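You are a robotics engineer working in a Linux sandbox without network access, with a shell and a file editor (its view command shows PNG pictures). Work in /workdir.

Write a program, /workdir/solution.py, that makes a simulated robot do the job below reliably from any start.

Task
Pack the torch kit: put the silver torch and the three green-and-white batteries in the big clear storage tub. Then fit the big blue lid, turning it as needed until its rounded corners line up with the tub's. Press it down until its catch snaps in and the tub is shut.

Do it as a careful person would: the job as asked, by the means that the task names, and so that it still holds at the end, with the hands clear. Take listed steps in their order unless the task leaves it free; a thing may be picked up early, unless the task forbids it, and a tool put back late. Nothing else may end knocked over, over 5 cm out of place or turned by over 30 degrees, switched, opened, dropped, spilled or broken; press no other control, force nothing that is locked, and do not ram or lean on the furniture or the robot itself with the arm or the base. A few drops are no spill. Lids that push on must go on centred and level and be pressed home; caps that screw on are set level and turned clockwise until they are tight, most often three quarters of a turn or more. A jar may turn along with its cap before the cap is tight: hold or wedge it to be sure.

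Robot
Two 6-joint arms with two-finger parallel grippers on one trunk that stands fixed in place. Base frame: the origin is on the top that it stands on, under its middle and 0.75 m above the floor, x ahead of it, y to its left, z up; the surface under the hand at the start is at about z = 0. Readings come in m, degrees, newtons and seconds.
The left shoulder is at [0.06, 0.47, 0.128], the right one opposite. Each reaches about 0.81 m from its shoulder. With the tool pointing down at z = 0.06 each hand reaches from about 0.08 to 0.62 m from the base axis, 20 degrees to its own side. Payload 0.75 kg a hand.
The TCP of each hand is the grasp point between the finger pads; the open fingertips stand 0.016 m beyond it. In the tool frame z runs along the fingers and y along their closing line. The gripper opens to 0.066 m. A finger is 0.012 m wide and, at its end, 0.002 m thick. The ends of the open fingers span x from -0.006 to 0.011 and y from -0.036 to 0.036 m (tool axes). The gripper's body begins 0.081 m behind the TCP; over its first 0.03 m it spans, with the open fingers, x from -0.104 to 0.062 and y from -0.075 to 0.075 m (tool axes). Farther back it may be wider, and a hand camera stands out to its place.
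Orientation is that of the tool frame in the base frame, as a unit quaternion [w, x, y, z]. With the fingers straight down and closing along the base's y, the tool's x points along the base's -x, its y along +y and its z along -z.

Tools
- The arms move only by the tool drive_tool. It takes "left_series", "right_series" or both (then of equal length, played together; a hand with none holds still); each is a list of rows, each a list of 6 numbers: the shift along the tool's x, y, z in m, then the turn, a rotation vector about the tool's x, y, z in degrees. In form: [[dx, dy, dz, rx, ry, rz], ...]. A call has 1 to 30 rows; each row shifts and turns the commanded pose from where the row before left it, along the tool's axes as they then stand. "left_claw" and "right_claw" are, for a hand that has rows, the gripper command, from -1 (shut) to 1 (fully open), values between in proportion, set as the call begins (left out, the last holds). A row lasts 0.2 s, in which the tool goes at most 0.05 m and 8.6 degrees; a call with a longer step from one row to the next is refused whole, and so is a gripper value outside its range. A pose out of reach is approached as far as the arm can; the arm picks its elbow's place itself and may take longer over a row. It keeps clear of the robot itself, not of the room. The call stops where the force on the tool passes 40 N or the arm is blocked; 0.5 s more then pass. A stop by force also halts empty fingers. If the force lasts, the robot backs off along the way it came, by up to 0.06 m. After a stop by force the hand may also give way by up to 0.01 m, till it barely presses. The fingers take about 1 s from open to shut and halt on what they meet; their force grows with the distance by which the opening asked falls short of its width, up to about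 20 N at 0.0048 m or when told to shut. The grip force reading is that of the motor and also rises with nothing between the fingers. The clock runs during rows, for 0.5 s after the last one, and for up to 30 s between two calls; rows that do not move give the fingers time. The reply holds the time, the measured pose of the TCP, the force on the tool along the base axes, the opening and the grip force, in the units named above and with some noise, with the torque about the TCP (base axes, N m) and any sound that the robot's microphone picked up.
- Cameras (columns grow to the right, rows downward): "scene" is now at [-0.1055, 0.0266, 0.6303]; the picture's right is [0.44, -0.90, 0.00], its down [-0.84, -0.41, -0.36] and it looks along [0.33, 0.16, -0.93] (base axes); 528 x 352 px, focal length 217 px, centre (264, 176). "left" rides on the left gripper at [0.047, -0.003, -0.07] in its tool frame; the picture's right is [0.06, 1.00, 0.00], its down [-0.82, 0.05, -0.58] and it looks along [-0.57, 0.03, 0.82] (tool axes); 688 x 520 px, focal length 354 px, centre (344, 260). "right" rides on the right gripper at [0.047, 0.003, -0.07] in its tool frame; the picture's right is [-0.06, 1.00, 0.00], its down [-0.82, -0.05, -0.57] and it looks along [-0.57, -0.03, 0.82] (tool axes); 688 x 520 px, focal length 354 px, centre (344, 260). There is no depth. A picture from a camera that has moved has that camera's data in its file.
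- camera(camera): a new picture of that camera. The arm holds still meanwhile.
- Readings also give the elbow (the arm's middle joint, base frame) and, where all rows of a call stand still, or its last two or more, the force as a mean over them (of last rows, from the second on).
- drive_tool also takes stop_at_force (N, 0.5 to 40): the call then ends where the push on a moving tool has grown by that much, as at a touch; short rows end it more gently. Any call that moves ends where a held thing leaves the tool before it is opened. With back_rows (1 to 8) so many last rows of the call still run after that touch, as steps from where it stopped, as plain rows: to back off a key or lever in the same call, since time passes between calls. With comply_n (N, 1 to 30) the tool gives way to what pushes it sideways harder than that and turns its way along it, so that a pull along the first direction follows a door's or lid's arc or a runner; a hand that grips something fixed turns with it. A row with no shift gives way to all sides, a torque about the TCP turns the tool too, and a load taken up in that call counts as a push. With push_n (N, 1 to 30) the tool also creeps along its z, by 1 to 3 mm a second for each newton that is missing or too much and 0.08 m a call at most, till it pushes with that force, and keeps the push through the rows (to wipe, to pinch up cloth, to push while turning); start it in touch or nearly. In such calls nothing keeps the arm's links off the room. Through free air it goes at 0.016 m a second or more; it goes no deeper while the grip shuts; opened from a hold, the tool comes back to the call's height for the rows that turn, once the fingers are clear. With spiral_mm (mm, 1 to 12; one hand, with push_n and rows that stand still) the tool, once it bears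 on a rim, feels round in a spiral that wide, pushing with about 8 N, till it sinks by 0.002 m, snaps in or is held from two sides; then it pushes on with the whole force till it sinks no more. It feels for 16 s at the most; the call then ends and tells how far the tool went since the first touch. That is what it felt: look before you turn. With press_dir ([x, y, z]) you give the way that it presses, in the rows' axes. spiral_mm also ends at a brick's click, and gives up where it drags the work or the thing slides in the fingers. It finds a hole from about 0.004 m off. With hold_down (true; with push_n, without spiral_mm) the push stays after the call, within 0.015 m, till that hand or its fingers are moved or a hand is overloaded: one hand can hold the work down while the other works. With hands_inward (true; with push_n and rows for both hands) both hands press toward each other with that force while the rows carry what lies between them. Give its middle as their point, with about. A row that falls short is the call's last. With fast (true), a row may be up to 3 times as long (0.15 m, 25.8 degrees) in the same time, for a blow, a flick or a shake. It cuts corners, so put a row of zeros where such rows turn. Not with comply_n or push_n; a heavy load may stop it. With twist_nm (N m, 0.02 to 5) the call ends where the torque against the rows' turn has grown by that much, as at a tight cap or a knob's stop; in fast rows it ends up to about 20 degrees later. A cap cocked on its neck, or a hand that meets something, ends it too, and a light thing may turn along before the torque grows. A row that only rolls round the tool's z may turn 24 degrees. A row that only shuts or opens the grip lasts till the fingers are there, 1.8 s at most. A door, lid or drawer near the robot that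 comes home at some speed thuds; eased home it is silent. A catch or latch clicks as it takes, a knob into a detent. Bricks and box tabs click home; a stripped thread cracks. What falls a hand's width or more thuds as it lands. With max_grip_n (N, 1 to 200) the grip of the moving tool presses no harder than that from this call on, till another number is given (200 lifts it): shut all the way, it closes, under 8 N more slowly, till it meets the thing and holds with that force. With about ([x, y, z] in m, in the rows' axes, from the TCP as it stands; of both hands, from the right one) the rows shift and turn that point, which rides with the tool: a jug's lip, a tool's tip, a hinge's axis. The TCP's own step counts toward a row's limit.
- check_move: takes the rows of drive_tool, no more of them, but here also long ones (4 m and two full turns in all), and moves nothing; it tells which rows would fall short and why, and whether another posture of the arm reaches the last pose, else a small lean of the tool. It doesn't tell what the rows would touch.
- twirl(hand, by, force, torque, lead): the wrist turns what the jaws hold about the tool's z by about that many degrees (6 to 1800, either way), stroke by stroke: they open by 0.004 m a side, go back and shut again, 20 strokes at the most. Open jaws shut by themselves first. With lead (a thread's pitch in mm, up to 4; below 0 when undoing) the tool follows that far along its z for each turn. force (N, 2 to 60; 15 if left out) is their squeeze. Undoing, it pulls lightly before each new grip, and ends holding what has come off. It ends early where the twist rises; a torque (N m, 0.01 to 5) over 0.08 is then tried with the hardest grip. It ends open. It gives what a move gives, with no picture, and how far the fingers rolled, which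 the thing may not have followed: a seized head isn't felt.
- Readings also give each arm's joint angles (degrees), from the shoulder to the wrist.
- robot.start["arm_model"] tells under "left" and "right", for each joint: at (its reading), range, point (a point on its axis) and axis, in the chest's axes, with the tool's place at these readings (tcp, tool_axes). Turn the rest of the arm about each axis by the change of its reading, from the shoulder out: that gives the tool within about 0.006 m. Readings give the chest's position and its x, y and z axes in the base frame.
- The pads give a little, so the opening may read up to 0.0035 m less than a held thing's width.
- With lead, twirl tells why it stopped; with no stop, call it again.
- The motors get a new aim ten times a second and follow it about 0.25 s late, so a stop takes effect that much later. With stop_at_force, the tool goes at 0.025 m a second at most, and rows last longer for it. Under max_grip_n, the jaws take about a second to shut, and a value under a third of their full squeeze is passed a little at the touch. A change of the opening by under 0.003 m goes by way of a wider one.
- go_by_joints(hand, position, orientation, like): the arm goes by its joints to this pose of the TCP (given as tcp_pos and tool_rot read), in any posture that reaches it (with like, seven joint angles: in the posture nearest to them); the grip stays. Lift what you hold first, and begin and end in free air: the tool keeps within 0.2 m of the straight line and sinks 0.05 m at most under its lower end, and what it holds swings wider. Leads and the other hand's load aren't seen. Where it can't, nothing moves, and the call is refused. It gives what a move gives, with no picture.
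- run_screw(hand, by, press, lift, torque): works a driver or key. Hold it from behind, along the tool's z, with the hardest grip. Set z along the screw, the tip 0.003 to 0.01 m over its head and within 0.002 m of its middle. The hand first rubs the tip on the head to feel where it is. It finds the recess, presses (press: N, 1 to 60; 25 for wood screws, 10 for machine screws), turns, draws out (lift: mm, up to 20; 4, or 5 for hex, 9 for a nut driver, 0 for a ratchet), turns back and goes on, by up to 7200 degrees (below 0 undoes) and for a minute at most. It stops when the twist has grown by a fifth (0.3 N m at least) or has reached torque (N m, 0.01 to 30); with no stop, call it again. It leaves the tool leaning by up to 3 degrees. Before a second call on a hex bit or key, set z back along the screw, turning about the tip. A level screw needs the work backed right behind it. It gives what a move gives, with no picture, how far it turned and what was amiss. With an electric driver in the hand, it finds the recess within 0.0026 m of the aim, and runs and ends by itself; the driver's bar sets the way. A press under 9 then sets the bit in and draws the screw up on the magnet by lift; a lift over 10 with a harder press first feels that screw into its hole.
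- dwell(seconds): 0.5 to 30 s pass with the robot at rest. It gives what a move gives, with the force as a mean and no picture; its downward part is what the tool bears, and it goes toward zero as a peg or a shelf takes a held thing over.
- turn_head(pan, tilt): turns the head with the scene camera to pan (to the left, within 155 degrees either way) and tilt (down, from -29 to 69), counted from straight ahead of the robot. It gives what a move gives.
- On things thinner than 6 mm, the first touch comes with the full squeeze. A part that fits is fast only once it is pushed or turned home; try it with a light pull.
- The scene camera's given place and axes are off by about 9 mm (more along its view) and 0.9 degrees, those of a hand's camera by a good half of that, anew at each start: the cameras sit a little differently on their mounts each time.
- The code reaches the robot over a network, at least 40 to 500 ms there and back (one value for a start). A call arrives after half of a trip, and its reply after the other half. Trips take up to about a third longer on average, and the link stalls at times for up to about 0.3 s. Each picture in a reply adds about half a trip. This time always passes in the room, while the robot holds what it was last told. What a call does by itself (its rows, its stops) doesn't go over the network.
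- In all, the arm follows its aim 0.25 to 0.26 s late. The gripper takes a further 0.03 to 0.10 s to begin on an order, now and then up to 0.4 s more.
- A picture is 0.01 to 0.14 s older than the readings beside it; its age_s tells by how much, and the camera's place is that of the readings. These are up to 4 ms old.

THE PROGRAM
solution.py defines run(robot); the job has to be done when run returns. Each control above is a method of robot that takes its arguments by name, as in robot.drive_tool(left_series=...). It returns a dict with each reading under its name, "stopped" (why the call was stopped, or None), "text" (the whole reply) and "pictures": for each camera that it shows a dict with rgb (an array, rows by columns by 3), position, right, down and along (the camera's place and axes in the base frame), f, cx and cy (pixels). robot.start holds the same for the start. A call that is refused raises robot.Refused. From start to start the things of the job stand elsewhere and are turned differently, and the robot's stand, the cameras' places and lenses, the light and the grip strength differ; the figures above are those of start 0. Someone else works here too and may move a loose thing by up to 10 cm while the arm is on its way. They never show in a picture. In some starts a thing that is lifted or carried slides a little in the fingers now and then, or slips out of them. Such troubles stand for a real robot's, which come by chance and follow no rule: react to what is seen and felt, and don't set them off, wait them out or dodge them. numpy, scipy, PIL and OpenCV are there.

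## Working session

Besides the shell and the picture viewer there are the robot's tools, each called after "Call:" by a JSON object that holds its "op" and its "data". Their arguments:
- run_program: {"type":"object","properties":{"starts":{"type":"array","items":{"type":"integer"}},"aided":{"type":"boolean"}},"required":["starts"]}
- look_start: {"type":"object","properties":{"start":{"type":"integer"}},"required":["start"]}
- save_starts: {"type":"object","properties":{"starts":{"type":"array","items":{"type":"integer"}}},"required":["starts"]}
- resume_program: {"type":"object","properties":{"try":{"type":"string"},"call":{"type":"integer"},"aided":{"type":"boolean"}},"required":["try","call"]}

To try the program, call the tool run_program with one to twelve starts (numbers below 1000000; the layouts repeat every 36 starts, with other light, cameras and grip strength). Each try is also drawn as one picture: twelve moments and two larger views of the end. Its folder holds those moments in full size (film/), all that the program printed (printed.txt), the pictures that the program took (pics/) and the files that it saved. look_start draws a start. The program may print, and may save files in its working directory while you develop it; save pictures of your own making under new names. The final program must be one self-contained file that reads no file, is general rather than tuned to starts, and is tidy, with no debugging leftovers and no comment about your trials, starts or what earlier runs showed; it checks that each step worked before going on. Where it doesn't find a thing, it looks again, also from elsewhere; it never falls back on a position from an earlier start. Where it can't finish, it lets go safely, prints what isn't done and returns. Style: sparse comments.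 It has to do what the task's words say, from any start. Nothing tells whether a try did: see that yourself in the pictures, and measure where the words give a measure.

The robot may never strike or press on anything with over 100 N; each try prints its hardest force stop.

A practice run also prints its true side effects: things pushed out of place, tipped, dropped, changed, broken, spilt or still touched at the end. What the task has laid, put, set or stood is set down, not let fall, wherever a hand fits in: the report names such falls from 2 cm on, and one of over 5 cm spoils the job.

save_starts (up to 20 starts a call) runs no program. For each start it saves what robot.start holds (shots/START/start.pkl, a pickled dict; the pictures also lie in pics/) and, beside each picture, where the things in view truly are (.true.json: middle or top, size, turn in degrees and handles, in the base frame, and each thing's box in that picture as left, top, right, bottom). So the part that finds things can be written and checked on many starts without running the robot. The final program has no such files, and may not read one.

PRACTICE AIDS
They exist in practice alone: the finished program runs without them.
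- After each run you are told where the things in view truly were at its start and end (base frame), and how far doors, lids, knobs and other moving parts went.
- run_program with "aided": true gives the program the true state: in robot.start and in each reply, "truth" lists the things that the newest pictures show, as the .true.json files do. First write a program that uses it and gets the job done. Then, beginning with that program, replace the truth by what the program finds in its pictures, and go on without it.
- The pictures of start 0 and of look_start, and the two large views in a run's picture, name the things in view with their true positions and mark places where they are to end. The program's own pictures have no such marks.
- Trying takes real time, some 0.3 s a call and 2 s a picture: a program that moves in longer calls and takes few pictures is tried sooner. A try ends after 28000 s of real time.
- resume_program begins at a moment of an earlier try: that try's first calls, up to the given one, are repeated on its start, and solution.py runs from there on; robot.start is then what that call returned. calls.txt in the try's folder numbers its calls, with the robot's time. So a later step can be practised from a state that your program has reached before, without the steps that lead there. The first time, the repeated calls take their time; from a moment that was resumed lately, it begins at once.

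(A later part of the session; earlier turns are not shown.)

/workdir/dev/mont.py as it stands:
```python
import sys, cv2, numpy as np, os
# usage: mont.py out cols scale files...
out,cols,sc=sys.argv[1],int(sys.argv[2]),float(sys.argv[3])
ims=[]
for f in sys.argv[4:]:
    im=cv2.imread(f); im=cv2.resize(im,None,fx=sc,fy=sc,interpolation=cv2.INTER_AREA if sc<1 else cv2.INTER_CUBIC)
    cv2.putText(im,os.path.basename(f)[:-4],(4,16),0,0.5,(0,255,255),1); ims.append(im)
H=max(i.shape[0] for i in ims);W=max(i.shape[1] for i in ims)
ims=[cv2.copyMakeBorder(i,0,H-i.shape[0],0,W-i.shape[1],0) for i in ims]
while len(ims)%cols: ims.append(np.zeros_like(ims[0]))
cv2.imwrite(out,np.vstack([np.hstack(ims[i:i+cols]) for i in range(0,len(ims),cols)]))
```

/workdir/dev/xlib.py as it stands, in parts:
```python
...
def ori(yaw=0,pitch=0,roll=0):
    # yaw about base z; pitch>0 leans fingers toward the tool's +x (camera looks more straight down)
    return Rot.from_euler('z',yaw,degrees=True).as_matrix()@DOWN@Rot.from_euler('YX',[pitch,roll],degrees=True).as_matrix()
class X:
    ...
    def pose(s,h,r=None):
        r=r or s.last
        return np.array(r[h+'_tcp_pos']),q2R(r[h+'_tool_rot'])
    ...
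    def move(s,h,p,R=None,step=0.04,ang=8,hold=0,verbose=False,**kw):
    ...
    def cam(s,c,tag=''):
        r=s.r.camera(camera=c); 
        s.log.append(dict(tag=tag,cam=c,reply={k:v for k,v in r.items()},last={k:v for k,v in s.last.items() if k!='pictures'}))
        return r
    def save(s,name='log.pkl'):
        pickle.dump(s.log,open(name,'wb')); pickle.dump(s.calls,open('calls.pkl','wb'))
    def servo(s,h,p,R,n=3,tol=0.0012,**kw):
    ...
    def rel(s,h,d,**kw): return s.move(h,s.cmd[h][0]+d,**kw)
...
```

Call:
{"op": "run_program", "data": {"starts": [1], "aided": true}}

```text
start 1: the program ran to its end; ended at 52 s after 46 calls; force stops 0; side effects: toy tub was pushed out of place; picture: runs/007_start1/film.png
truly, at the start (base frame, m): torch middle [0.231, 0.256, 0.022], turned -16.0 degrees; clear storage tub middle [0.191, 0.07, 0.054], turned -90.0 degrees; battery middle [0.047, 0.389, 0.007], turned 8.0 degrees; battery middle [0.309, 0.468, 0.007], turned -41.0 degrees; battery middle [0.184, 0.393, 0.007], turned 54.0 degrees; blue tub lid middle [0.191, -0.22, 0.007], turned -90.0 degrees; eraser middle [0.241, 0.45, 0.006], turned -90.0 degrees
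truly, at the end (base frame, m): torch middle [0.254, 0.385, 0.016], turned -21.0 degrees; clear storage tub middle [0.188, 0.274, 0.054], turned -88.0 degrees; battery middle [0.047, 0.389, 0.007], turned 8.0 degrees; battery middle [0.155, 0.462, 0.007], turned 47.0 degrees; blue tub lid middle [0.198, 0.033, 0.007], turned -89.0 degrees; eraser middle [0.241, 0.45, 0.006], turned -90.0 degrees; surface spray bottle trigger middle [0.294, 0.62, 0.18], turned to -0.0 degrees (shut 0.0, open 20.0); surface spray bottle middle [0.325, 0.62, 0.112], turned 0.0 degrees
truly, parts that move: pink battery box lid turns from 0 (shut) to 110 (open) degrees: -0 at the start, -0 to -0 on the way, -0 at the end; surface spray bottle trigger turns from 0 (shut) to 20 (open) degrees: -0 at the start, -0 to -0 on the way, -0 at the end
148])]
right t 26.0 cmd [ 0.1896 -0.0461  0.1645] err mm [ 1.9 -0.6  2.6] rot [ 0.3 -1.  -0.1] F [-1.1, -3.1, -1.9] w 0.0005 g 20.5  the held thing left the tool; the comma
servo right [ 0.191 -0.049  0.165] [-0.2  1.3  0. ] [ 0.1 -0.3 -0.2]
   truth [('clear sto', [0.188, 0.274, 0.054], -88.0, 0, [0.0, 0.109]), ('blue tub ', [0.198, 0.033, 0.007], -89.0, 0, [0.0, 0.014])]
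right t 34.1 cmd [ 0.191 -0.049  0.105] err mm [0.1 1.4 7.4] rot [ 0.7 -0.2 -0.2] F [0.4, 0.8, 3.7] w 0.0005 g 20.0 
   truth [('clear sto', [0.188, 0.274, 0.054], -88.0, 0, [0.0, 0.109]), ('blue tub ', [0.198, 0.033, 0.007], -89.0, 0, [0.0, 0.014])]
right t 37.5 cmd [ 0.191 -0.049  0.105] err mm [0.  1.2 7.2] rot [ 0.6 -0.2 -0.2] F [-1.7, -4.3, -2.6] w 0.0361 g 0.1 
   truth [('clear sto', [0.188, 0.274, 0.054], -88.0, 0, [0.0, 0.109]), ('blue tub ', [0.198, 0.033, 0.007], -89.0, 0, [0.0, 0.014])]
right t 39.0 cmd [ 0.191 -0.049  0.155] err mm [ -0.7  -0.8 -13.4] rot [-1.5  0.5  0. ] F [0.0, 0.4, -7.1] w 0.0361 g 0.0 
servo right [0.191 0.07  0.16 ] [ -0.3   0.9 -12. ] [-1.1  0.3 -0.1]
   truth [('clear sto', [0.188, 0.274, 0.054], -88.0, 0, [0.0, 0.109]), ('blue tub ', [0.198, 0.033, 0.007], -89.0, 0, [0.0, 0.014])]
right t 44.5 cmd [0.1918 0.0688 0.1067] err mm [-1.3  1.9 41.6] rot [-2.1  0.6  0.2] F [-0.8, -1.9, -1.5] w 0.0041 g 0.1  the force on the tool changed by as muc
right t 45.5 cmd [0.1918 0.0688 0.1453] err mm [-1.3  1.9  3.1] rot [-2.1  0.6  0.2] F [-4.1, -14.0, -4.2] w 0.0041 g 0.0 
right t 46.6 cmd [0.1918 0.0688 0.1423] err mm [ -1.2   1.7 -10.5] rot [-3.2  0.8  0.2] F [6.3, 27.6, 5.6] w 0.0041 g 0.1 
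right t 47.6 cmd [0.1918 0.0688 0.1393] err mm [ -1.1   2.5 -10.7] rot [-3.1  0.8  0.2] F [6.7, 27.7, 5.4] w 0.0041 g 0.1 
right t 48.7 cmd [0.1918 0.0688 0.1363] err mm [ -1.2   2.4 -12. ] rot [-3.4  0.8  0.2] F [6.5, 30.1, 5.3] w 0.0041 g 0.1 
right t 49.8 cmd [0.1918 0.0688 0.1333] err mm [ -1.    2.2 -14.4] rot [-3.6  0.8  0.1] F [8.5, 33.5, 5.7] w 0.0041 g 0.0 
right t 50.8 cmd [0.1918 0.0688 0.1303] err mm [ -0.7   2.2 -14. ] rot [-3.6  0.9  0.1] F [7.6, 32.7, 5.4] w 0.0041 g 0.0 
   truth [('clear sto', [0.188, 0.274, 0.054], -88.0, 0, [0.0, 0.109]), ('blue tub ', [0.198, 0.033, 0.007], -89.0, 0, [0.0, 0.014])]
right t 52.1 cmd [0.1918 0.0688 0.1903] err mm [ -1.3   0.4 -23.4] rot [-1.5  0.3  0.2] F [-2.2, -11.6, -1.4] w 0.0041 g 0.0 
   truth [('clear sto', [0.188, 0.274, 0.054], -88.0, 0, [0.0, 0.109]), ('blue tub ', [0.198, 0.033, 0.007], -89.0, 0, [0.0, 0.014])]
```

```bash
cd /workdir; R=$(ls -d runs/* | tail -1); echo $R; head -28 $R/printed.txt | cut -c1-200; python3 dev/mont.py dev/m.png 4 0.7 $(ls $R/pics/*.png | grep -v 000_)
```

```text
runs/007_start1
left t 3.3 cmd [0.2  0.28 0.2 ] err mm [ 0.2 -0.2 -1.6] rot [-0.1  0.2  0.2] F [6.8, -8.4, 6.1] w 0.0662 g 0.0 
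right t 5.5 cmd [ 0.191 -0.339  0.1  ] err mm [0.9 1.9 0.5] rot [-0.1  0.2  0.1] F [5.9, 7.0, 1.7] w 0.0431 g 0.0 
servo right [ 0.191 -0.339  0.04 ] [-1.2 -1.9 -2.4] [-0.6  0.2 -0.1]
right t 12.8 cmd [ 0.1913 -0.3399  0.0092] err mm [ 2.6  2.4 11.2] rot [ 1.1 -0.7  0. ] F [-1.2, 0.4, -0.9] w 0.043 g 0.8 : the force on the tool changed by as mu
right t 15.9 cmd [ 0.1913 -0.3399  0.0199] err mm [1.8 1.7 0.6] rot [ 0.8 -0.5 -0.1] F [-0.7, -2.8, 0.2] w 0.0159 g 28.8 
   truth [('clear sto', [0.191, 0.07, 0.054], -90.0, 0, [0.0, 0.109]), ('blue tub ', [0.191, -0.22, 0.007], -90.0, 0, [0.0, 0.014])]
right t 17.9 cmd [ 0.1913 -0.3399  0.0499] err mm [-2.6 -2.4 -5.8] rot [-0.2  0.6 -0. ] F [0.5, 1.7, -10.5] w 0.0154 g 29.6 
   truth [('clear sto', [0.191, 0.07, 0.054], -90.0, 0, [0.0, 0.109]), ('blue tub ', [0.188, -0.225, 0.019], -91.0, 5, [0.0, 0.038])]
right t 20.4 cmd [ 0.1913 -0.3399  0.1599] err mm [-0.8 -1.6 -6.8] rot [-0.2  0.6 -0. ] F [2.6, 1.3, -8.9] w 0.0152 g 29.1 
   truth [('clear sto', [0.191, 0.07, 0.054], -90.0, 0, [0.0, 0.109]), ('blue tub ', [0.191, -0.227, 0.116], -92.0, 11, [0.084, 0.148])]
right t 26.0 cmd [ 0.1896 -0.0461  0.1645] err mm [ 1.9 -0.6  2.6] rot [ 0.3 -1.  -0.1] F [-1.1, -3.1, -1.9] w 0.0005 g 20.5  the held thing left the tool; the comma
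servo right [ 0.191 -0.049  0.165] [-0.2  1.3  0. ] [ 0.1 -0.3 -0.2]
   truth [('clear sto', [0.188, 0.274, 0.054], -88.0, 0, [0.0, 0.109]), ('blue tub ', [0.198, 0.033, 0.007], -89.0, 0, [0.0, 0.014])]
right t 34.1 cmd [ 0.191 -0.049  0.105] err mm [0.1 1.4 7.4] rot [ 0.7 -0.2 -0.2] F [0.4, 0.8, 3.7] w 0.0005 g 20.0 
   truth [('clear sto', [0.188, 0.274, 0.054], -88.0, 0, [0.0, 0.109]), ('blue tub ', [0.198, 0.033, 0.007], -89.0, 0, [0.0, 0.014])]
right t 37.5 cmd [ 0.191 -0.049  0.105] err mm [0.  1.2 7.2] rot [ 0.6 -0.2 -0.2] F [-1.7, -4.3, -2.6] w 0.0361 g 0.1 
   truth [('clear sto', [0.188, 0.274, 0.054], -88.0, 0, [0.0, 0.109]), ('blue tub ', [0.198, 0.033, 0.007], -89.0, 0, [0.0, 0.014])]
right t 39.0 cmd [ 0.191 -0.049  0.155] err mm [ -0.7  -0.8 -13.4] rot [-1.5  0.5  0. ] F [0.0, 0.4, -7.1] w 0.0361 g 0.0 
servo right [0.191 0.07  0.16 ] [ -0.3   0.9 -12. ] [-1.1  0.3 -0.1]
   truth [('clear sto', [0.188, 0.274, 0.054], -88.0, 0, [0.0, 0.109]), ('blue tub ', [0.198, 0.033, 0.007], -89.0, 0, [0.0, 0.014])]
right t 44.5 cmd [0.1918 0.0688 0.1067] err mm [-1.3  1.9 41.6] rot [-2.1  0.6  0.2] F [-0.8, -1.9, -1.5] w 0.0041 g 0.1  the force on the tool changed by as muc
right t 45.5 cmd [0.1918 0.0688 0.1453] err mm [-1.3  1.9  3.1] rot [-2.1  0.6  0.2] F [-4.1, -14.0, -4.2] w 0.0041 g 0.0 
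right t 46.6 cmd [0.1918 0.0688 0.1423] err mm [ -1.2   1.7 -10.5] rot [-3.2  0.8  0.2] F [6.3, 27.6, 5.6] w 0.0041 g 0.1 
right t 47.6 cmd [0.1918 0.0688 0.1393] err mm [ -1.1   2.5 -10.7] rot [-3.1  0.8  0.2] F [6.7, 27.7, 5.4] w 0.0041 g 0.1 
right t 48.7 cmd [0.1918 0.0688 0.1363] err mm [ -1.2   2.4 -12. ] rot [-3.4  0.8  0.2] F [6.5, 30.1, 5.3] w 0.0041 g 0.1 
right t 49.8 cmd [0.1918 0.0688 0.1333] err mm [ -1.    2.2 -14.4] rot [-3.6  0.8  0.1] F [8.5, 33.5, 5.7] w 0.0041 g 0.0 
right t 50.8 cmd [0.1918 0.0688 0.1303] err mm [ -0.7   2.2 -14. ] rot [-3.6  0.9  0.1] F [7.6, 32.7, 5.4] w 0.0041 g 0.0 
   truth [('clear sto', [0.188, 0.274, 0.054], -88.0, 0, [0.0, 0.109]), ('blue tub ', [0.198, 0.033, 0.007], -89.0, 0, [0.0, 0.014])]
```

View /workdir/dev/m.png

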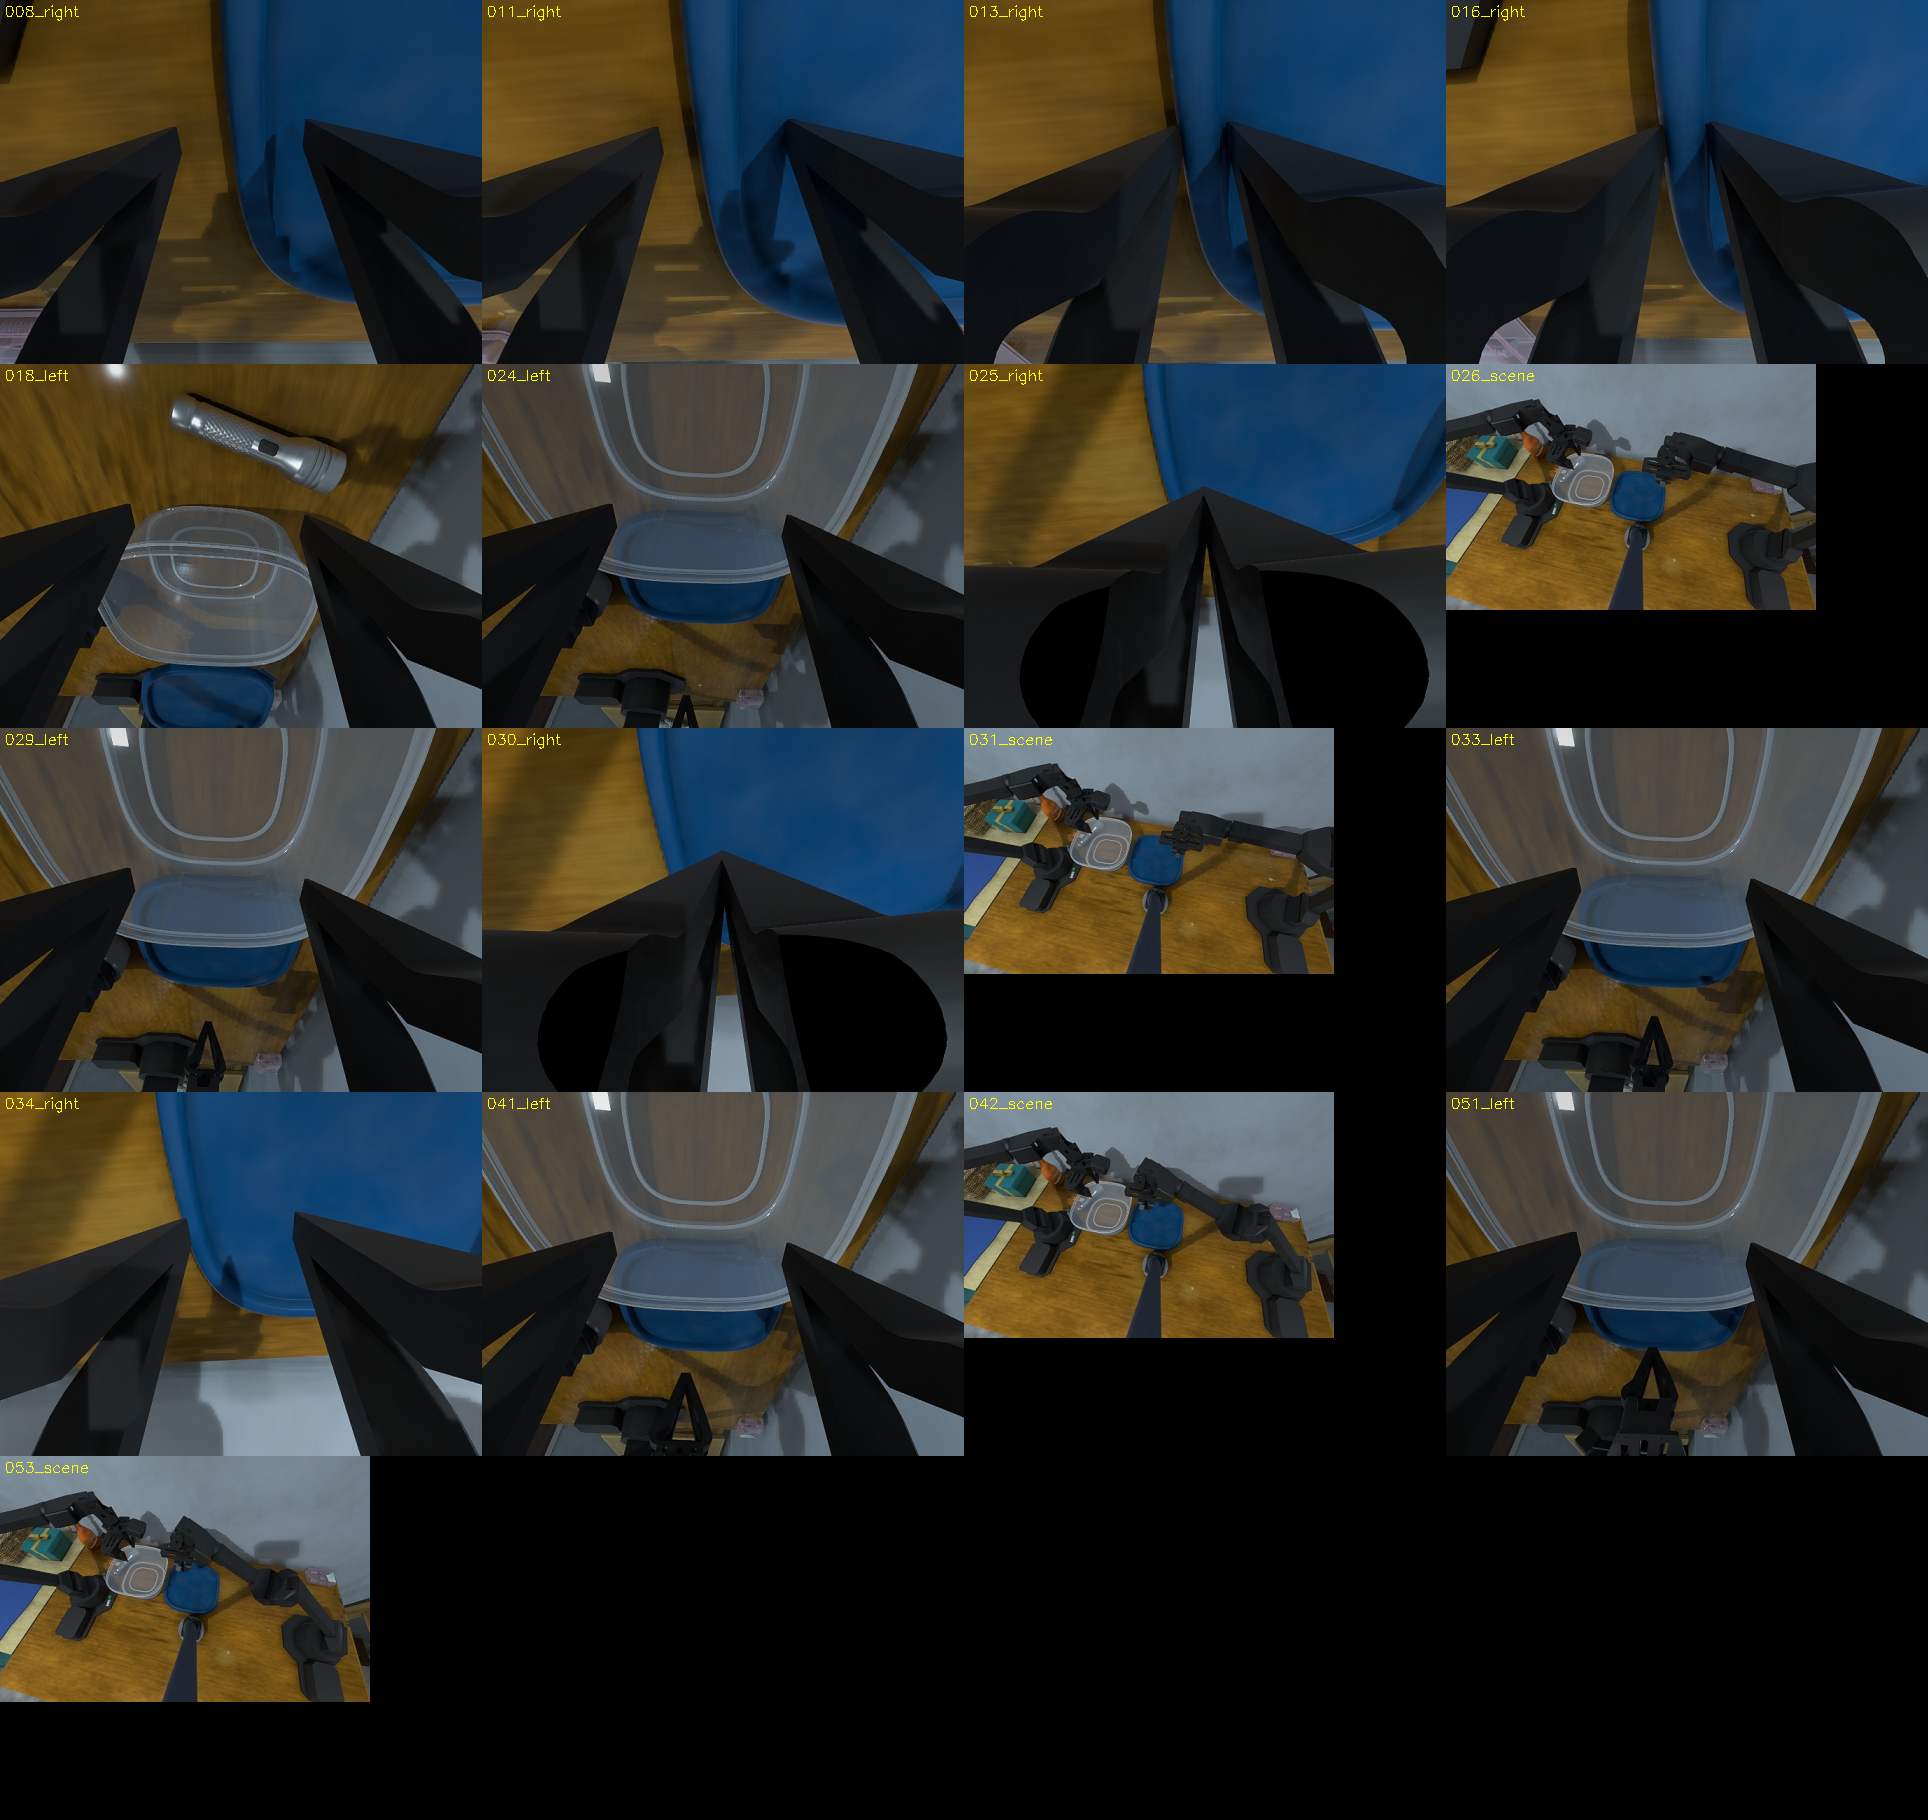

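```bash
cd /workdir; cat > dev/e5.py <<'E'
def run(robot):
    x=X(robot)
    h='right'
    N=('blue tub lid',)
    def lid():
        r=x.cam(h)
        t=[t for t in r['truth'] if t['name']==N[0]][0]
        mp,mR=x.pose(h)
        print('     lid',t['centre'],t['yaw'],t['tilt'],t['foot_top_z'],'tcp',mp,'w',x.last[h+'_width'],'t',x.last['time_s'])
        return np.array(t['centre'])
    c=np.array([0.29,-0.221,0])
    for roll in (0,-8,-15,-22,-30):
        print('=== roll',roll)
        R=ori(0,0,roll)
        off=-R[:,2]*0.014; off[2]=0
        g=np.array([c[0],c[1]-0.120,0.045])+off
        x.quiet=True
        x.move(h,g+[0,0,0.04],R,right_claw=0.1)
        x.servo(h,g,R); x.quiet=True
        x.rel(h,[0,0,-0.04],step=0.002,stop_at_force=6)
        x.rel(h,[0,0,0],hold=3,right_claw=-0.33)
        x.rel(h,[0,0,-0.01],step=0.001,stop_at_force=6)
        x.rel(h,[0,0,0],hold=5,right_claw=-1)
        lid()
        x.rel(h,[0,0,0.08],step=0.01)
        lid()
        x.last=robot.dwell(seconds=10); lid()
        x.rel(h,[-0.05,0.0,0.0],step=0.025);x.rel(h,[0.05,0.0,0.0],step=0.025); lid()
        x.last=robot.dwell(seconds=20); lid()
        x.rel(h,[0,0,-0.05],step=0.01)
        x.rel(h,[0,0,-0.04],step=0.002,stop_at_force=6)
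        x.rel(h,[0,0,0.002],hold=5,right_claw=0)
        x.rel(h,[0,0,0.04],step=0.01)
        c=lid()
    x.save()
E
cat dev/xlib.py dev/e5.py > solution.py
```

```text
(no output)
```

Call:
{"op": "run_program", "data": {"starts": [2], "aided": true}}

```text
start 2: the program ran to its end; ended at 319 s after 118 calls; force stops 0; side effects: none; picture: runs/008_start2/film.png
truly, at the start (base frame, m): torch middle [0.25, 0.295, 0.022], turned -103.0 degrees; clear storage tub middle [0.29, 0.069, 0.054], turned -90.0 degrees; battery middle [0.167, 0.317, 0.007], turned -136.0 degrees; battery middle [0.37, 0.333, 0.007], turned -126.0 degrees; battery middle [0.196, 0.455, 0.007], turned -127.0 degrees; surface spray bottle trigger middle [0.294, 0.57, 0.18], turned to -0.0 degrees (shut 0.0, open 20.0); eraser middle [0.34, 0.449, 0.006], turned -90.0 degrees; surface spray bottle middle [0.325, 0.57, 0.112], turned 0.0 degrees; pink battery box lid middle [0.37, -0.609, 0.028], turned to -0.0 degrees (shut 0.0, open 110.0); battery middle [0.345, -0.588, 0.011], turned -90.0 degrees; battery middle [0.396, -0.598, 0.011], turned -89.0 degrees; pink battery box middle [0.37, -0.609, 0.011], turned -90.0 degrees; battery middle [0.369, -0.635, 0.011], turned -93.0 degrees; blue tub lid middle [0.29, -0.221, 0.007], turned -90.0 degrees
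truly, at the end (base frame, m): torch middle [0.25, 0.295, 0.022], turned -103.0 degrees; clear storage tub middle [0.29, 0.069, 0.054], turned -90.0 degrees; battery middle [0.167, 0.317, 0.007], turned -136.0 degrees; battery middle [0.37, 0.333, 0.007], turned -126.0 degrees; battery middle [0.196, 0.455, 0.007], turned -127.0 degrees; blue tub lid middle [0.297, -0.223, 0.007], turned -92.0 degrees; battery middle [0.345, -0.588, 0.011], turned -90.0 degrees; pink battery box lid middle [0.37, -0.609, 0.028], turned to -0.0 degrees (shut 0.0, open 110.0); battery middle [0.396, -0.598, 0.011], turned -89.0 degrees; surface spray bottle trigger middle [0.294, 0.57, 0.18], turned to -0.0 degrees (shut 0.0, open 20.0); pink battery box middle [0.37, -0.609, 0.011], turned -90.0 degrees; battery middle [0.369, -0.635, 0.011], turned -93.0 degrees; eraser middle [0.34, 0.449, 0.006], turned -90.0 degrees; surface spray bottle middle [0.325, 0.57, 0.112], turned 0.0 degrees
truly, parts that move: surface spray bottle trigger turns from 0 (shut) to 20 (open) degrees: -0 at the start, -0 to -0 on the way, -0 at the end; pink battery box lid turns from 0 (shut) to 110 (open) degrees: -0 at the start, -0 to -0 on the way, -0 at the end
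 140.9
     lid [0.297, -0.223, 0.007] -92.0 0 [0.0, 0.014] tcp [ 0.2869 -0.3494  0.1161] w 0.0 t 144.1
     lid [0.297, -0.223, 0.007] -92.0 0 [0.0, 0.014] tcp [ 0.2886 -0.3487  0.1192] w 0.0 t 155.4
     lid [0.297, -0.223, 0.007] -92.0 0 [0.0, 0.014] tcp [ 0.2857 -0.3506  0.1212] w 0.0 t 158.3
     lid [0.297, -0.223, 0.007] -92.0 0 [0.0, 0.014] tcp [ 0.2903 -0.3498  0.1229] w 0.0 t 179.6
     lid [0.297, -0.223, 0.007] -92.0 0 [0.0, 0.014] tcp [ 0.2875 -0.3481  0.0678] w 0.0329 t 190.6
=== roll -22
servo right [ 0.297  -0.3482  0.045 ] [-4.  -0.3 -4.3] [-0.2  1.2 -0.1]
right t 198.9 cmd [ 0.2901 -0.3491  0.0033] err mm [ 6.1  0.7 37.8] rot [ 0.6 -1.7 -0.1] F [1.5, 2.3, -1.9] w 0.0359 g 0.1  the force on the tool changed by as muc
right t 202.4 cmd [ 0.2901 -0.3491  0.0311] err mm [6.2 0.7 9.7] rot [ 0.6 -2.  -0. ] F [-1.7, -0.3, -1.7] w 0.0223 g 0.1  the force on the tool changed by as muc
     lid [0.297, -0.223, 0.007] -92.0 0 [0.0, 0.014] tcp [ 0.2961 -0.3485  0.0407] w 0.0 t 204.9
     lid [0.297, -0.223, 0.007] -92.0 0 [0.0, 0.014] tcp [ 0.29   -0.3498  0.1136] w 0.0 t 207.9
     lid [0.297, -0.223, 0.007] -92.0 0 [0.0, 0.014] tcp [ 0.2915 -0.3492  0.1175] w 0.0 t 219.2
     lid [0.297, -0.223, 0.007] -92.0 0 [0.0, 0.014] tcp [ 0.287  -0.3512  0.1215] w 0.0 t 222.3
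     lid [0.297, -0.223, 0.007] -92.0 0 [0.0, 0.014] tcp [ 0.2912 -0.3512  0.1233] w 0.0 t 243.7
     lid [0.297, -0.223, 0.007] -92.0 0 [0.0, 0.014] tcp [ 0.2919 -0.3485  0.0636] w 0.0331 t 254.6
=== roll -30
servo right [ 0.297 -0.35   0.045] [-3.1 -0.4 -3.2] [-0.1  1.2 -0.4]
right t 262.5 cmd [ 0.2896 -0.3524  0.0041] err mm [ 7.1  2.  36.7] rot [ 0.3 -2.2 -0.1] F [4.0, 1.5, -1.8] w 0.0361 g 0.1  the force on the tool changed by as muc
right t 266.2 cmd [ 0.2896 -0.3524  0.0308] err mm [5.7 1.5 9.4] rot [ 0.3 -1.8 -0.1] F [-5.2, 0.3, -1.7] w 0.0217 g 0.0  the force on the tool changed by as muc
     lid [0.297, -0.223, 0.007] -92.0 0 [0.0, 0.014] tcp [ 0.2954 -0.3509  0.0406] w 0.0001 t 268.6
     lid [0.297, -0.223, 0.007] -92.0 0 [0.0, 0.014] tcp [ 0.2898 -0.3523  0.114 ] w 0.0001 t 271.7
     lid [0.297, -0.223, 0.007] -92.0 0 [0.0, 0.014] tcp [ 0.2921 -0.3518  0.1172] w 0.0001 t 283.0
     lid [0.297, -0.223, 0.007] -92.0 0 [0.0, 0.014] tcp [ 0.2874 -0.3526  0.1212] w 0.0001 t 286.0
     lid [0.297, -0.223, 0.007] -92.0 0 [0.0, 0.014] tcp [ 0.2921 -0.3523  0.1227] w 0.0001 t 307.4
     lid [0.297, -0.223, 0.007] -92.0 0 [0.0, 0.014] tcp [ 0.2906 -0.3518  0.0657] w 0.0329 t 318.2
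```

```bash
cd /workdir; R=$(ls -d runs/* | tail -1); echo $R; grep -v "^right t" $R/printed.txt | head -20| cut -c1-200
```

```text
runs/008_start2
=== roll 0
servo right [ 0.29  -0.341  0.045] [-0.8 -0.7 -2.4] [-0.1  0.1 -0.1]
     lid [0.29, -0.221, 0.007] -90.0 0 [0.0, 0.014] tcp [ 0.29   -0.3419  0.0368] w 0.0003 t 15.0
     lid [0.29, -0.221, 0.007] -90.0 0 [0.0, 0.014] tcp [ 0.2858 -0.3437  0.1094] w 0.0003 t 18.1
     lid [0.29, -0.221, 0.007] -90.0 0 [0.0, 0.014] tcp [ 0.2877 -0.3427  0.1129] w 0.0003 t 29.4
     lid [0.29, -0.221, 0.007] -90.0 0 [0.0, 0.014] tcp [ 0.2848 -0.3424  0.1172] w 0.0003 t 32.4
     lid [0.29, -0.221, 0.007] -90.0 0 [0.0, 0.014] tcp [ 0.2887 -0.3414  0.1187] w 0.0003 t 53.7
     lid [0.29, -0.221, 0.007] -90.0 0 [0.0, 0.014] tcp [ 0.2839 -0.3447  0.0612] w 0.0331 t 64.8
=== roll -8
servo right [ 0.29   -0.3429  0.045 ] [ 0.   0.  -0.9] [ 0.4  0.  -0.2]
     lid [0.29, -0.223, 0.007] -90.0 0 [0.0, 0.014] tcp [ 0.2895 -0.3428  0.0198] w 0.017 t 78.5
     lid [0.292, -0.227, 0.066] -93.0 6 [0.045, 0.086] tcp [ 0.2844 -0.3461  0.0922] w 0.0165 t 81.3
     lid [0.294, -0.226, 0.069] -93.0 6 [0.048, 0.091] tcp [ 0.2863 -0.3456  0.0957] w 0.0165 t 92.7
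     lid [0.291, -0.227, 0.072] -93.0 6 [0.049, 0.095] tcp [ 0.2814 -0.3463  0.0983] w 0.0165 t 95.6
     lid [0.294, -0.226, 0.073] -94.0 6 [0.05, 0.097] tcp [ 0.2858 -0.3456  0.0994] w 0.0165 t 117.0
     lid [0.297, -0.223, 0.007] -92.0 0 [0.0, 0.014] tcp [ 0.2865 -0.3451  0.0557] w 0.033 t 127.8
=== roll -15
servo right [ 0.297  -0.3466  0.045 ] [-2.  -0.6 -2.5] [ 0.1  0.8 -0.2]
     lid [0.297, -0.223, 0.007] -92.0 0 [0.0, 0.014] tcp [ 0.2946 -0.3467  0.0417] w 0.0 t 140.9
     lid [0.297, -0.223, 0.007] -92.0 0 [0.0, 0.014] tcp [ 0.2869 -0.3494  0.1161] w 0.0 t 144.1
```

```bash
cd /workdir; cat > dev/kin0.py <<'E'
import pickle, numpy as np, glob
from scipy.spatial.transform import Rotation as Rot
np.set_printoptions(precision=3, suppress=True, linewidth=200)
def q2R(q): return Rot.from_quat([q[1],q[2],q[3],q[0]]).as_matrix()
d=pickle.load(open('shots/1/start.pkl','rb'))
for h in ('left','right'):
    m=d['arm_model'][h]; P=np.array(m['point']); print(np.linalg.norm(P[3]-P[1]),np.linalg.norm(P[5]-P[3]),np.linalg.norm(np.array(m['tcp'])-P[5]))
K=[0,1,3,4,5,6]
def fk(h,q):
    m=d['arm_model'][h]; R=np.eye(3); t=np.zeros(3); A=[];P=[]
    for k,a in zip(K,q):
        ax=np.array(m['axis'][k]); pt=np.array(m['point'][k])+[0,0,0.128]
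        A.append(R@ax); P.append(R@pt+t)
        Q=Rot.from_rotvec(ax*np.radians(a-m['at'][k])).as_matrix()
        t=t+R@(pt-Q@pt); R=R@Q
    p=R@(np.array(m['tcp'])+[0,0,0.128])+t
    J=np.array([np.r_[np.cross(a,p-o),a] for a,o in zip(A,P)]).T
    return p,R@np.array(m['tool_axes']).T,J
for run in ('007_start1','008_start2'):
  C=pickle.load(open(f'runs/{run}/calls.pkl','rb'))
  for c in C:
    h=c['h']; r=c['r']
    if r['stopped']: break
    q=np.array(r[h+'_joint angles'])[K]
    p,R,J=fk(h,q)
    mp=np.array(r[h+'_tcp_pos']); mR=q2R(r[h+'_tool_rot'])
    e=np.r_[mp-c['p'],Rot.from_matrix(mR@c['R'].T).as_rotvec()]
    dq=np.degrees(np.linalg.solve(J,e))
    tau=J.T@np.r_[r[h+'_ft_force'],r[h+'_ft_torque']]
    print(h[0],'fk-meas',np.round((p-mp)*1e3,1),'dq',np.round(dq,2),'tau',np.round(tau,2))
E
python3 dev/kin0.py
```

```text
0.3059149228135169 0.3000356978761028 0.19981251212073783
0.3058977116619214 0.3000198326777748 0.19970846251473673
l fk-meas [-0.2  0.1 -0.3] dq [-0.14  0.12  0.23  0.17 -0.28  0.04] tau [-0.07 -0.31 -4.01  0.16 -1.92 -0.02]
r fk-meas [-0.1  0.2  0.5] dq [ 0.13  0.59 -0.5   0.09  0.16 -0.02] tau [ 0.15 -0.35 -3.18  0.09 -1.61 -0.01]
r fk-meas [-0.2 -0.1 -0.3] dq [-0.26 -0.97 -0.44  0.32  0.36 -0.46] tau [-0.07 -0.9  -1.24 -0.2   0.16 -0.06]
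r fk-meas [0.4 0.2 0.2] dq [-0.29 -1.04 -0.03  0.43 -0.39 -0.56] tau [-0.21 -1.07 -1.51 -0.06  0.24  0.04]
r fk-meas [ 0.1 -0.1 -0. ] dq [-0.26 -0.67  0.33  0.63 -0.47 -0.67] tau [-0.05  0.44  2.39  0.05  0.94  0.01]
r fk-meas [0.2 0.5 0.5] dq [-0.15 -0.28  0.62  0.31 -0.59 -0.24] tau [-0.05  1.07  2.31 -0.14  0.35 -0.05]
r fk-meas [-0.1 -0.3 -0.3] dq [ 0.43 -0.53 -1.32 -0.1   1.24  0.13] tau [-0.23 -1.48 -1.88 -0.04 -0.03  0.03]
r fk-meas [0.3 0.2 0.1] dq [ 0.39 -0.76 -0.73 -0.11  0.88  0.11] tau [ 0.16 -1.51 -2.02  0.21 -0.22  0.06]
r fk-meas [-0.1 -0.1  0.2] dq [ 0.33 -0.83 -0.49 -0.38  0.56  0.45] tau [-0.07 -1.87 -2.24 -0.09 -0.05 -0.01]
r fk-meas [0.1 0.  0. ] dq [ 0.2  -0.82 -0.13 -0.57  0.15  0.67] tau [-0.16 -1.4  -0.97 -0.22  0.55 -0.07]
r fk-meas [-0.2  0.1 -0. ] dq [ 0.18 -0.57  0.17 -0.63 -0.25  0.81] tau [ 0.33  0.38  3.    0.05  1.42 -0.06]
```

```bash
cd /workdir; cat > dev/e6.py <<'E'
def run(robot):
    x=X(robot)
    h='right'
    def tr(tag='',cam='scene'):
        r=x.cam(cam,tag)
        t=[t for t in r['truth'] if t['name']=='blue tub lid'][0]
        u=[t for t in r['truth'] if t['name']=='clear storage tub']
        mp,mR=x.pose(h)
        print('  ',tag,'lid',t['centre'],t['yaw'],t['tilt'],t['foot_top_z'],'tub',[(a['centre'][:2],a['yaw']) for a in u],'tcp',mp,'w',x.last[h+'_width'])
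        return t
    c=np.array([0.29,-0.221,0]); tub=np.array([0.29,0.069,0])
    x.move('left',[0.26,0.27,0.2],ori(-90,-5))
    R=ori(0,0,-14)
    off=-R[:,2]*0.014; off[2]=0
    g=np.array([c[0],c[1]-0.120,0.045])+off
    x.move(h,g+[0,0,0.04],R,right_claw=0.05)
    x.move(h,g,R)
    x.rel(h,[0,0,-0.04],step=0.002,stop_at_force=11)
    x.rel(h,[0,0,0],hold=3,right_claw=-0.33)
    x.rel(h,[0,0,-0.01],step=0.001,stop_at_force=11)
    x.rel(h,[0,0,0],hold=5,right_claw=-1)
    tr('grip',h)
    x.rel(h,[0,0,0.16],step=0.015)
    t=tr('up')
    x.rel(h,[tub[0]-t['centre'][0],tub[1]-t['centre'][1],0],step=0.02)
    t=tr('over'); x.cam('left')
    for z in (0.135,0.125,0.12):
        dy=(-90-t['yaw']+45)%90-45
        Rz=Rot.from_euler('z',dy,degrees=True).as_matrix()
        c=np.array(t['centre']); p,R=x.cmd[h]
        x.move(h,np.array([tub[0],tub[1],z])+Rz@(p-c),Rz@R,step=0.005)
        t=tr('down'); x.cam('left')
    for i in range(3):
        x.rel(h,[0,0,-0.005],step=0.002); tr('down')
    x.cam('left'); x.cam(h)
    x.rel(h,[0,0,0],hold=5,right_claw=0.1)
    x.rel(h,[0,0,0.06],step=0.01)
    tr('released'); x.cam('left')
    x.move(h,[0.28,0.06,0.17],ori(0,0,-10),right_claw=-0.9)
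    x.rel(h,[0,0,-0.02],step=0.005)
    x.rel(h,[0,0,-0.04],step=0.002,stop_at_force=12)
    tr('touch')
    for i in range(8):
        r=x.rel(h,[0,0,-0.005],step=0.002)
        tr('press')
        if r['stopped']: break
    x.rel(h,[0,0,0.08])
    tr('end'); x.cam('left')
    x.save()
E
cat dev/xlib.py dev/e6.py > solution.py
```

```text
(no output)
```

Call:
{"op": "run_program", "data": {"starts": [2], "aided": true}}

```text
start 2: the program ran to its end; ended at 72 s after 53 calls; force stops 3, the hardest at 57 N; side effects: none; picture: runs/009_start2/film.png
truly, at the start (base frame, m): torch middle [0.25, 0.295, 0.022], turned -103.0 degrees; clear storage tub middle [0.29, 0.069, 0.054], turned -90.0 degrees; battery middle [0.167, 0.317, 0.007], turned -136.0 degrees; battery middle [0.37, 0.333, 0.007], turned -126.0 degrees; battery middle [0.196, 0.455, 0.007], turned -127.0 degrees; surface spray bottle trigger middle [0.294, 0.57, 0.18], turned to -0.0 degrees (shut 0.0, open 20.0); eraser middle [0.34, 0.449, 0.006], turned -90.0 degrees; surface spray bottle middle [0.325, 0.57, 0.112], turned 0.0 degrees; pink battery box lid middle [0.37, -0.609, 0.028], turned to -0.0 degrees (shut 0.0, open 110.0); battery middle [0.345, -0.588, 0.011], turned -90.0 degrees; battery middle [0.396, -0.598, 0.011], turned -89.0 degrees; pink battery box middle [0.37, -0.609, 0.011], turned -90.0 degrees; battery middle [0.369, -0.635, 0.011], turned -93.0 degrees; blue tub lid middle [0.29, -0.221, 0.007], turned -90.0 degrees
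truly, at the end (base frame, m): torch middle [0.25, 0.295, 0.022], turned -103.0 degrees; clear storage tub middle [0.266, -0.061, 0.054], turned -86.0 degrees; battery middle [0.167, 0.317, 0.007], turned -136.0 degrees; battery middle [0.37, 0.333, 0.007], turned -126.0 degrees; battery middle [0.196, 0.455, 0.007], turned -127.0 degrees; blue tub lid middle [0.297, -0.324, 0.007], turned -90.0 degrees; eraser middle [0.34, 0.449, 0.006], turned -90.0 degrees; surface spray bottle trigger middle [0.294, 0.57, 0.18], turned to -0.0 degrees (shut 0.0, open 20.0); battery middle [0.345, -0.588, 0.011], turned -90.0 degrees; surface spray bottle middle [0.325, 0.57, 0.112], turned 0.0 degrees; pink battery box lid middle [0.37, -0.609, 0.028], turned to -0.0 degrees (shut 0.0, open 110.0); battery middle [0.396, -0.598, 0.011], turned -89.0 degrees; pink battery box middle [0.37, -0.609, 0.011], turned -90.0 degrees; battery middle [0.369, -0.635, 0.011], turned -93.0 degrees
truly, parts that move: surface spray bottle trigger turns from 0 (shut) to 20 (open) degrees: -0 at the start, -0 to -0 on the way, -0 at the end; pink battery box lid turns from 0 (shut) to 110 (open) degrees: -0 at the start, -0 to -0 on the way, -0 at the end
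0.0
right t 48.0 cmd [0.2048 0.8341 0.4968] err mm [  74.1 -757.5 -338.5] rot [-2.1  0.7 -8.2] F [11.0, 23.6, 4.2] w 0.0 g 18.1 
   down lid [0.293, -0.227, 0.007] -93.0 0 [0.0, 0.014] tub [([0.29, 0.069], -90.0)] tcp [0.2789 0.0766 0.1583] w 0.0
right t 50.1 cmd [0.2048 0.8341 0.4918] err mm [  74.  -756.4 -338. ] rot [-2.1  0.7 -8.2] F [15.8, 34.2, 7.3] w 0.0 g 18.7 
   down lid [0.293, -0.227, 0.007] -93.0 0 [0.0, 0.014] tub [([0.29, 0.069], -90.0)] tcp [0.2788 0.0777 0.1538] w 0.0
right t 54.1 cmd [0.2048 0.8341 0.4918] err mm [  73.4 -757.3 -332.7] rot [-2.   0.6 -8. ] F [-4.0, -8.5, -7.2] w 0.036 g 0.0 
right t 55.5 cmd [0.2048 0.8341 0.5518] err mm [  73.5 -757.9 -354.3] rot [ 0.  -0.3 -7.8] F [-0.9, -3.4, 1.7] w 0.036 g 0.1 
   released lid [0.293, -0.227, 0.007] -93.0 0 [0.0, 0.014] tub [([0.29, 0.069], -90.0)] tcp [0.2783 0.0762 0.1975] w 0.036
right t 60.3 cmd [0.28 0.06 0.17] err mm [ -15.4 -359.2 -148.6] rot [ 4.7 -0.7 -3.5] F [-5.3, -5.1, 2.4] w 0.0001 g 0.4 : the force on the tool passed its limit
right t 61.9 cmd [ 0.2646 -0.2992  0.0014] err mm [ 1.3  3.5 20.2] rot [ 0.7 -0.7  0.3] F [-4.2, -4.7, 5.7] w 0.0 g 1.1  the force on the tool passed its limit 
right t 63.6 cmd [ 0.2659 -0.2957 -0.0184] err mm [ 0.9  0.9 40.1] rot [ 0.2 -0.2 -0. ] F [-2.1, -1.4, -1.4] w 0.0 g 0.1  the force on the tool changed by as muc
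   touch lid [0.298, -0.324, 0.007] -89.0 0 [0.0, 0.014] tub [([0.266, -0.061], -86.0)] tcp [ 0.2668 -0.2948  0.0217] w 0.0
right t 65.6 cmd [ 0.2659 -0.2957  0.0167] err mm [1.3 1.4 5.1] rot [ 0.3 -0.4  0.3] F [-0.8, 0.6, 10.0] w 0.0001 g 0.2 
   press lid [0.298, -0.324, 0.007] -89.0 0 [0.0, 0.014] tub [([0.266, -0.061], -86.0)] tcp [ 0.2672 -0.2943  0.0218] w 0.0001
right t 67.5 cmd [ 0.2659 -0.2957  0.0117] err mm [1.8 2.6 9.9] rot [ 0.8 -0.8  0.4] F [-7.5, -8.1, 35.8] w 0.0009 g 1.8 
   press lid [0.298, -0.324, 0.007] -90.0 0 [0.0, 0.014] tub [([0.266, -0.061], -86.0)] tcp [ 0.2677 -0.2931  0.0216] w 0.0009
right t 69.2 cmd [ 0.2659 -0.2957  0.0067] err mm [ 1.9  2.5 15. ] rot [ 0.9 -0.8  0.4] F [-4.1, -2.1, 3.7] w 0.0 g 0.0  the force on the tool passed its limit 
   press lid [0.298, -0.323, 0.007] -90.0 0 [0.0, 0.014] tub [([0.266, -0.061], -86.0)] tcp [ 0.2678 -0.2932  0.0217] w 0.0
right t 70.9 cmd [ 0.2678 -0.2932  0.1017] err mm [-1.8 -3.3 -8.3] rot [-0.8  1.3  0.2] F [-0.5, 0.3, -9.5] w 0.0 g 0.2 
   end lid [0.297, -0.324, 0.007] -90.0 0 [0.0, 0.014] tub [([0.266, -0.061], -86.0)] tcp [ 0.266  -0.2965  0.0934] w 0.0
```

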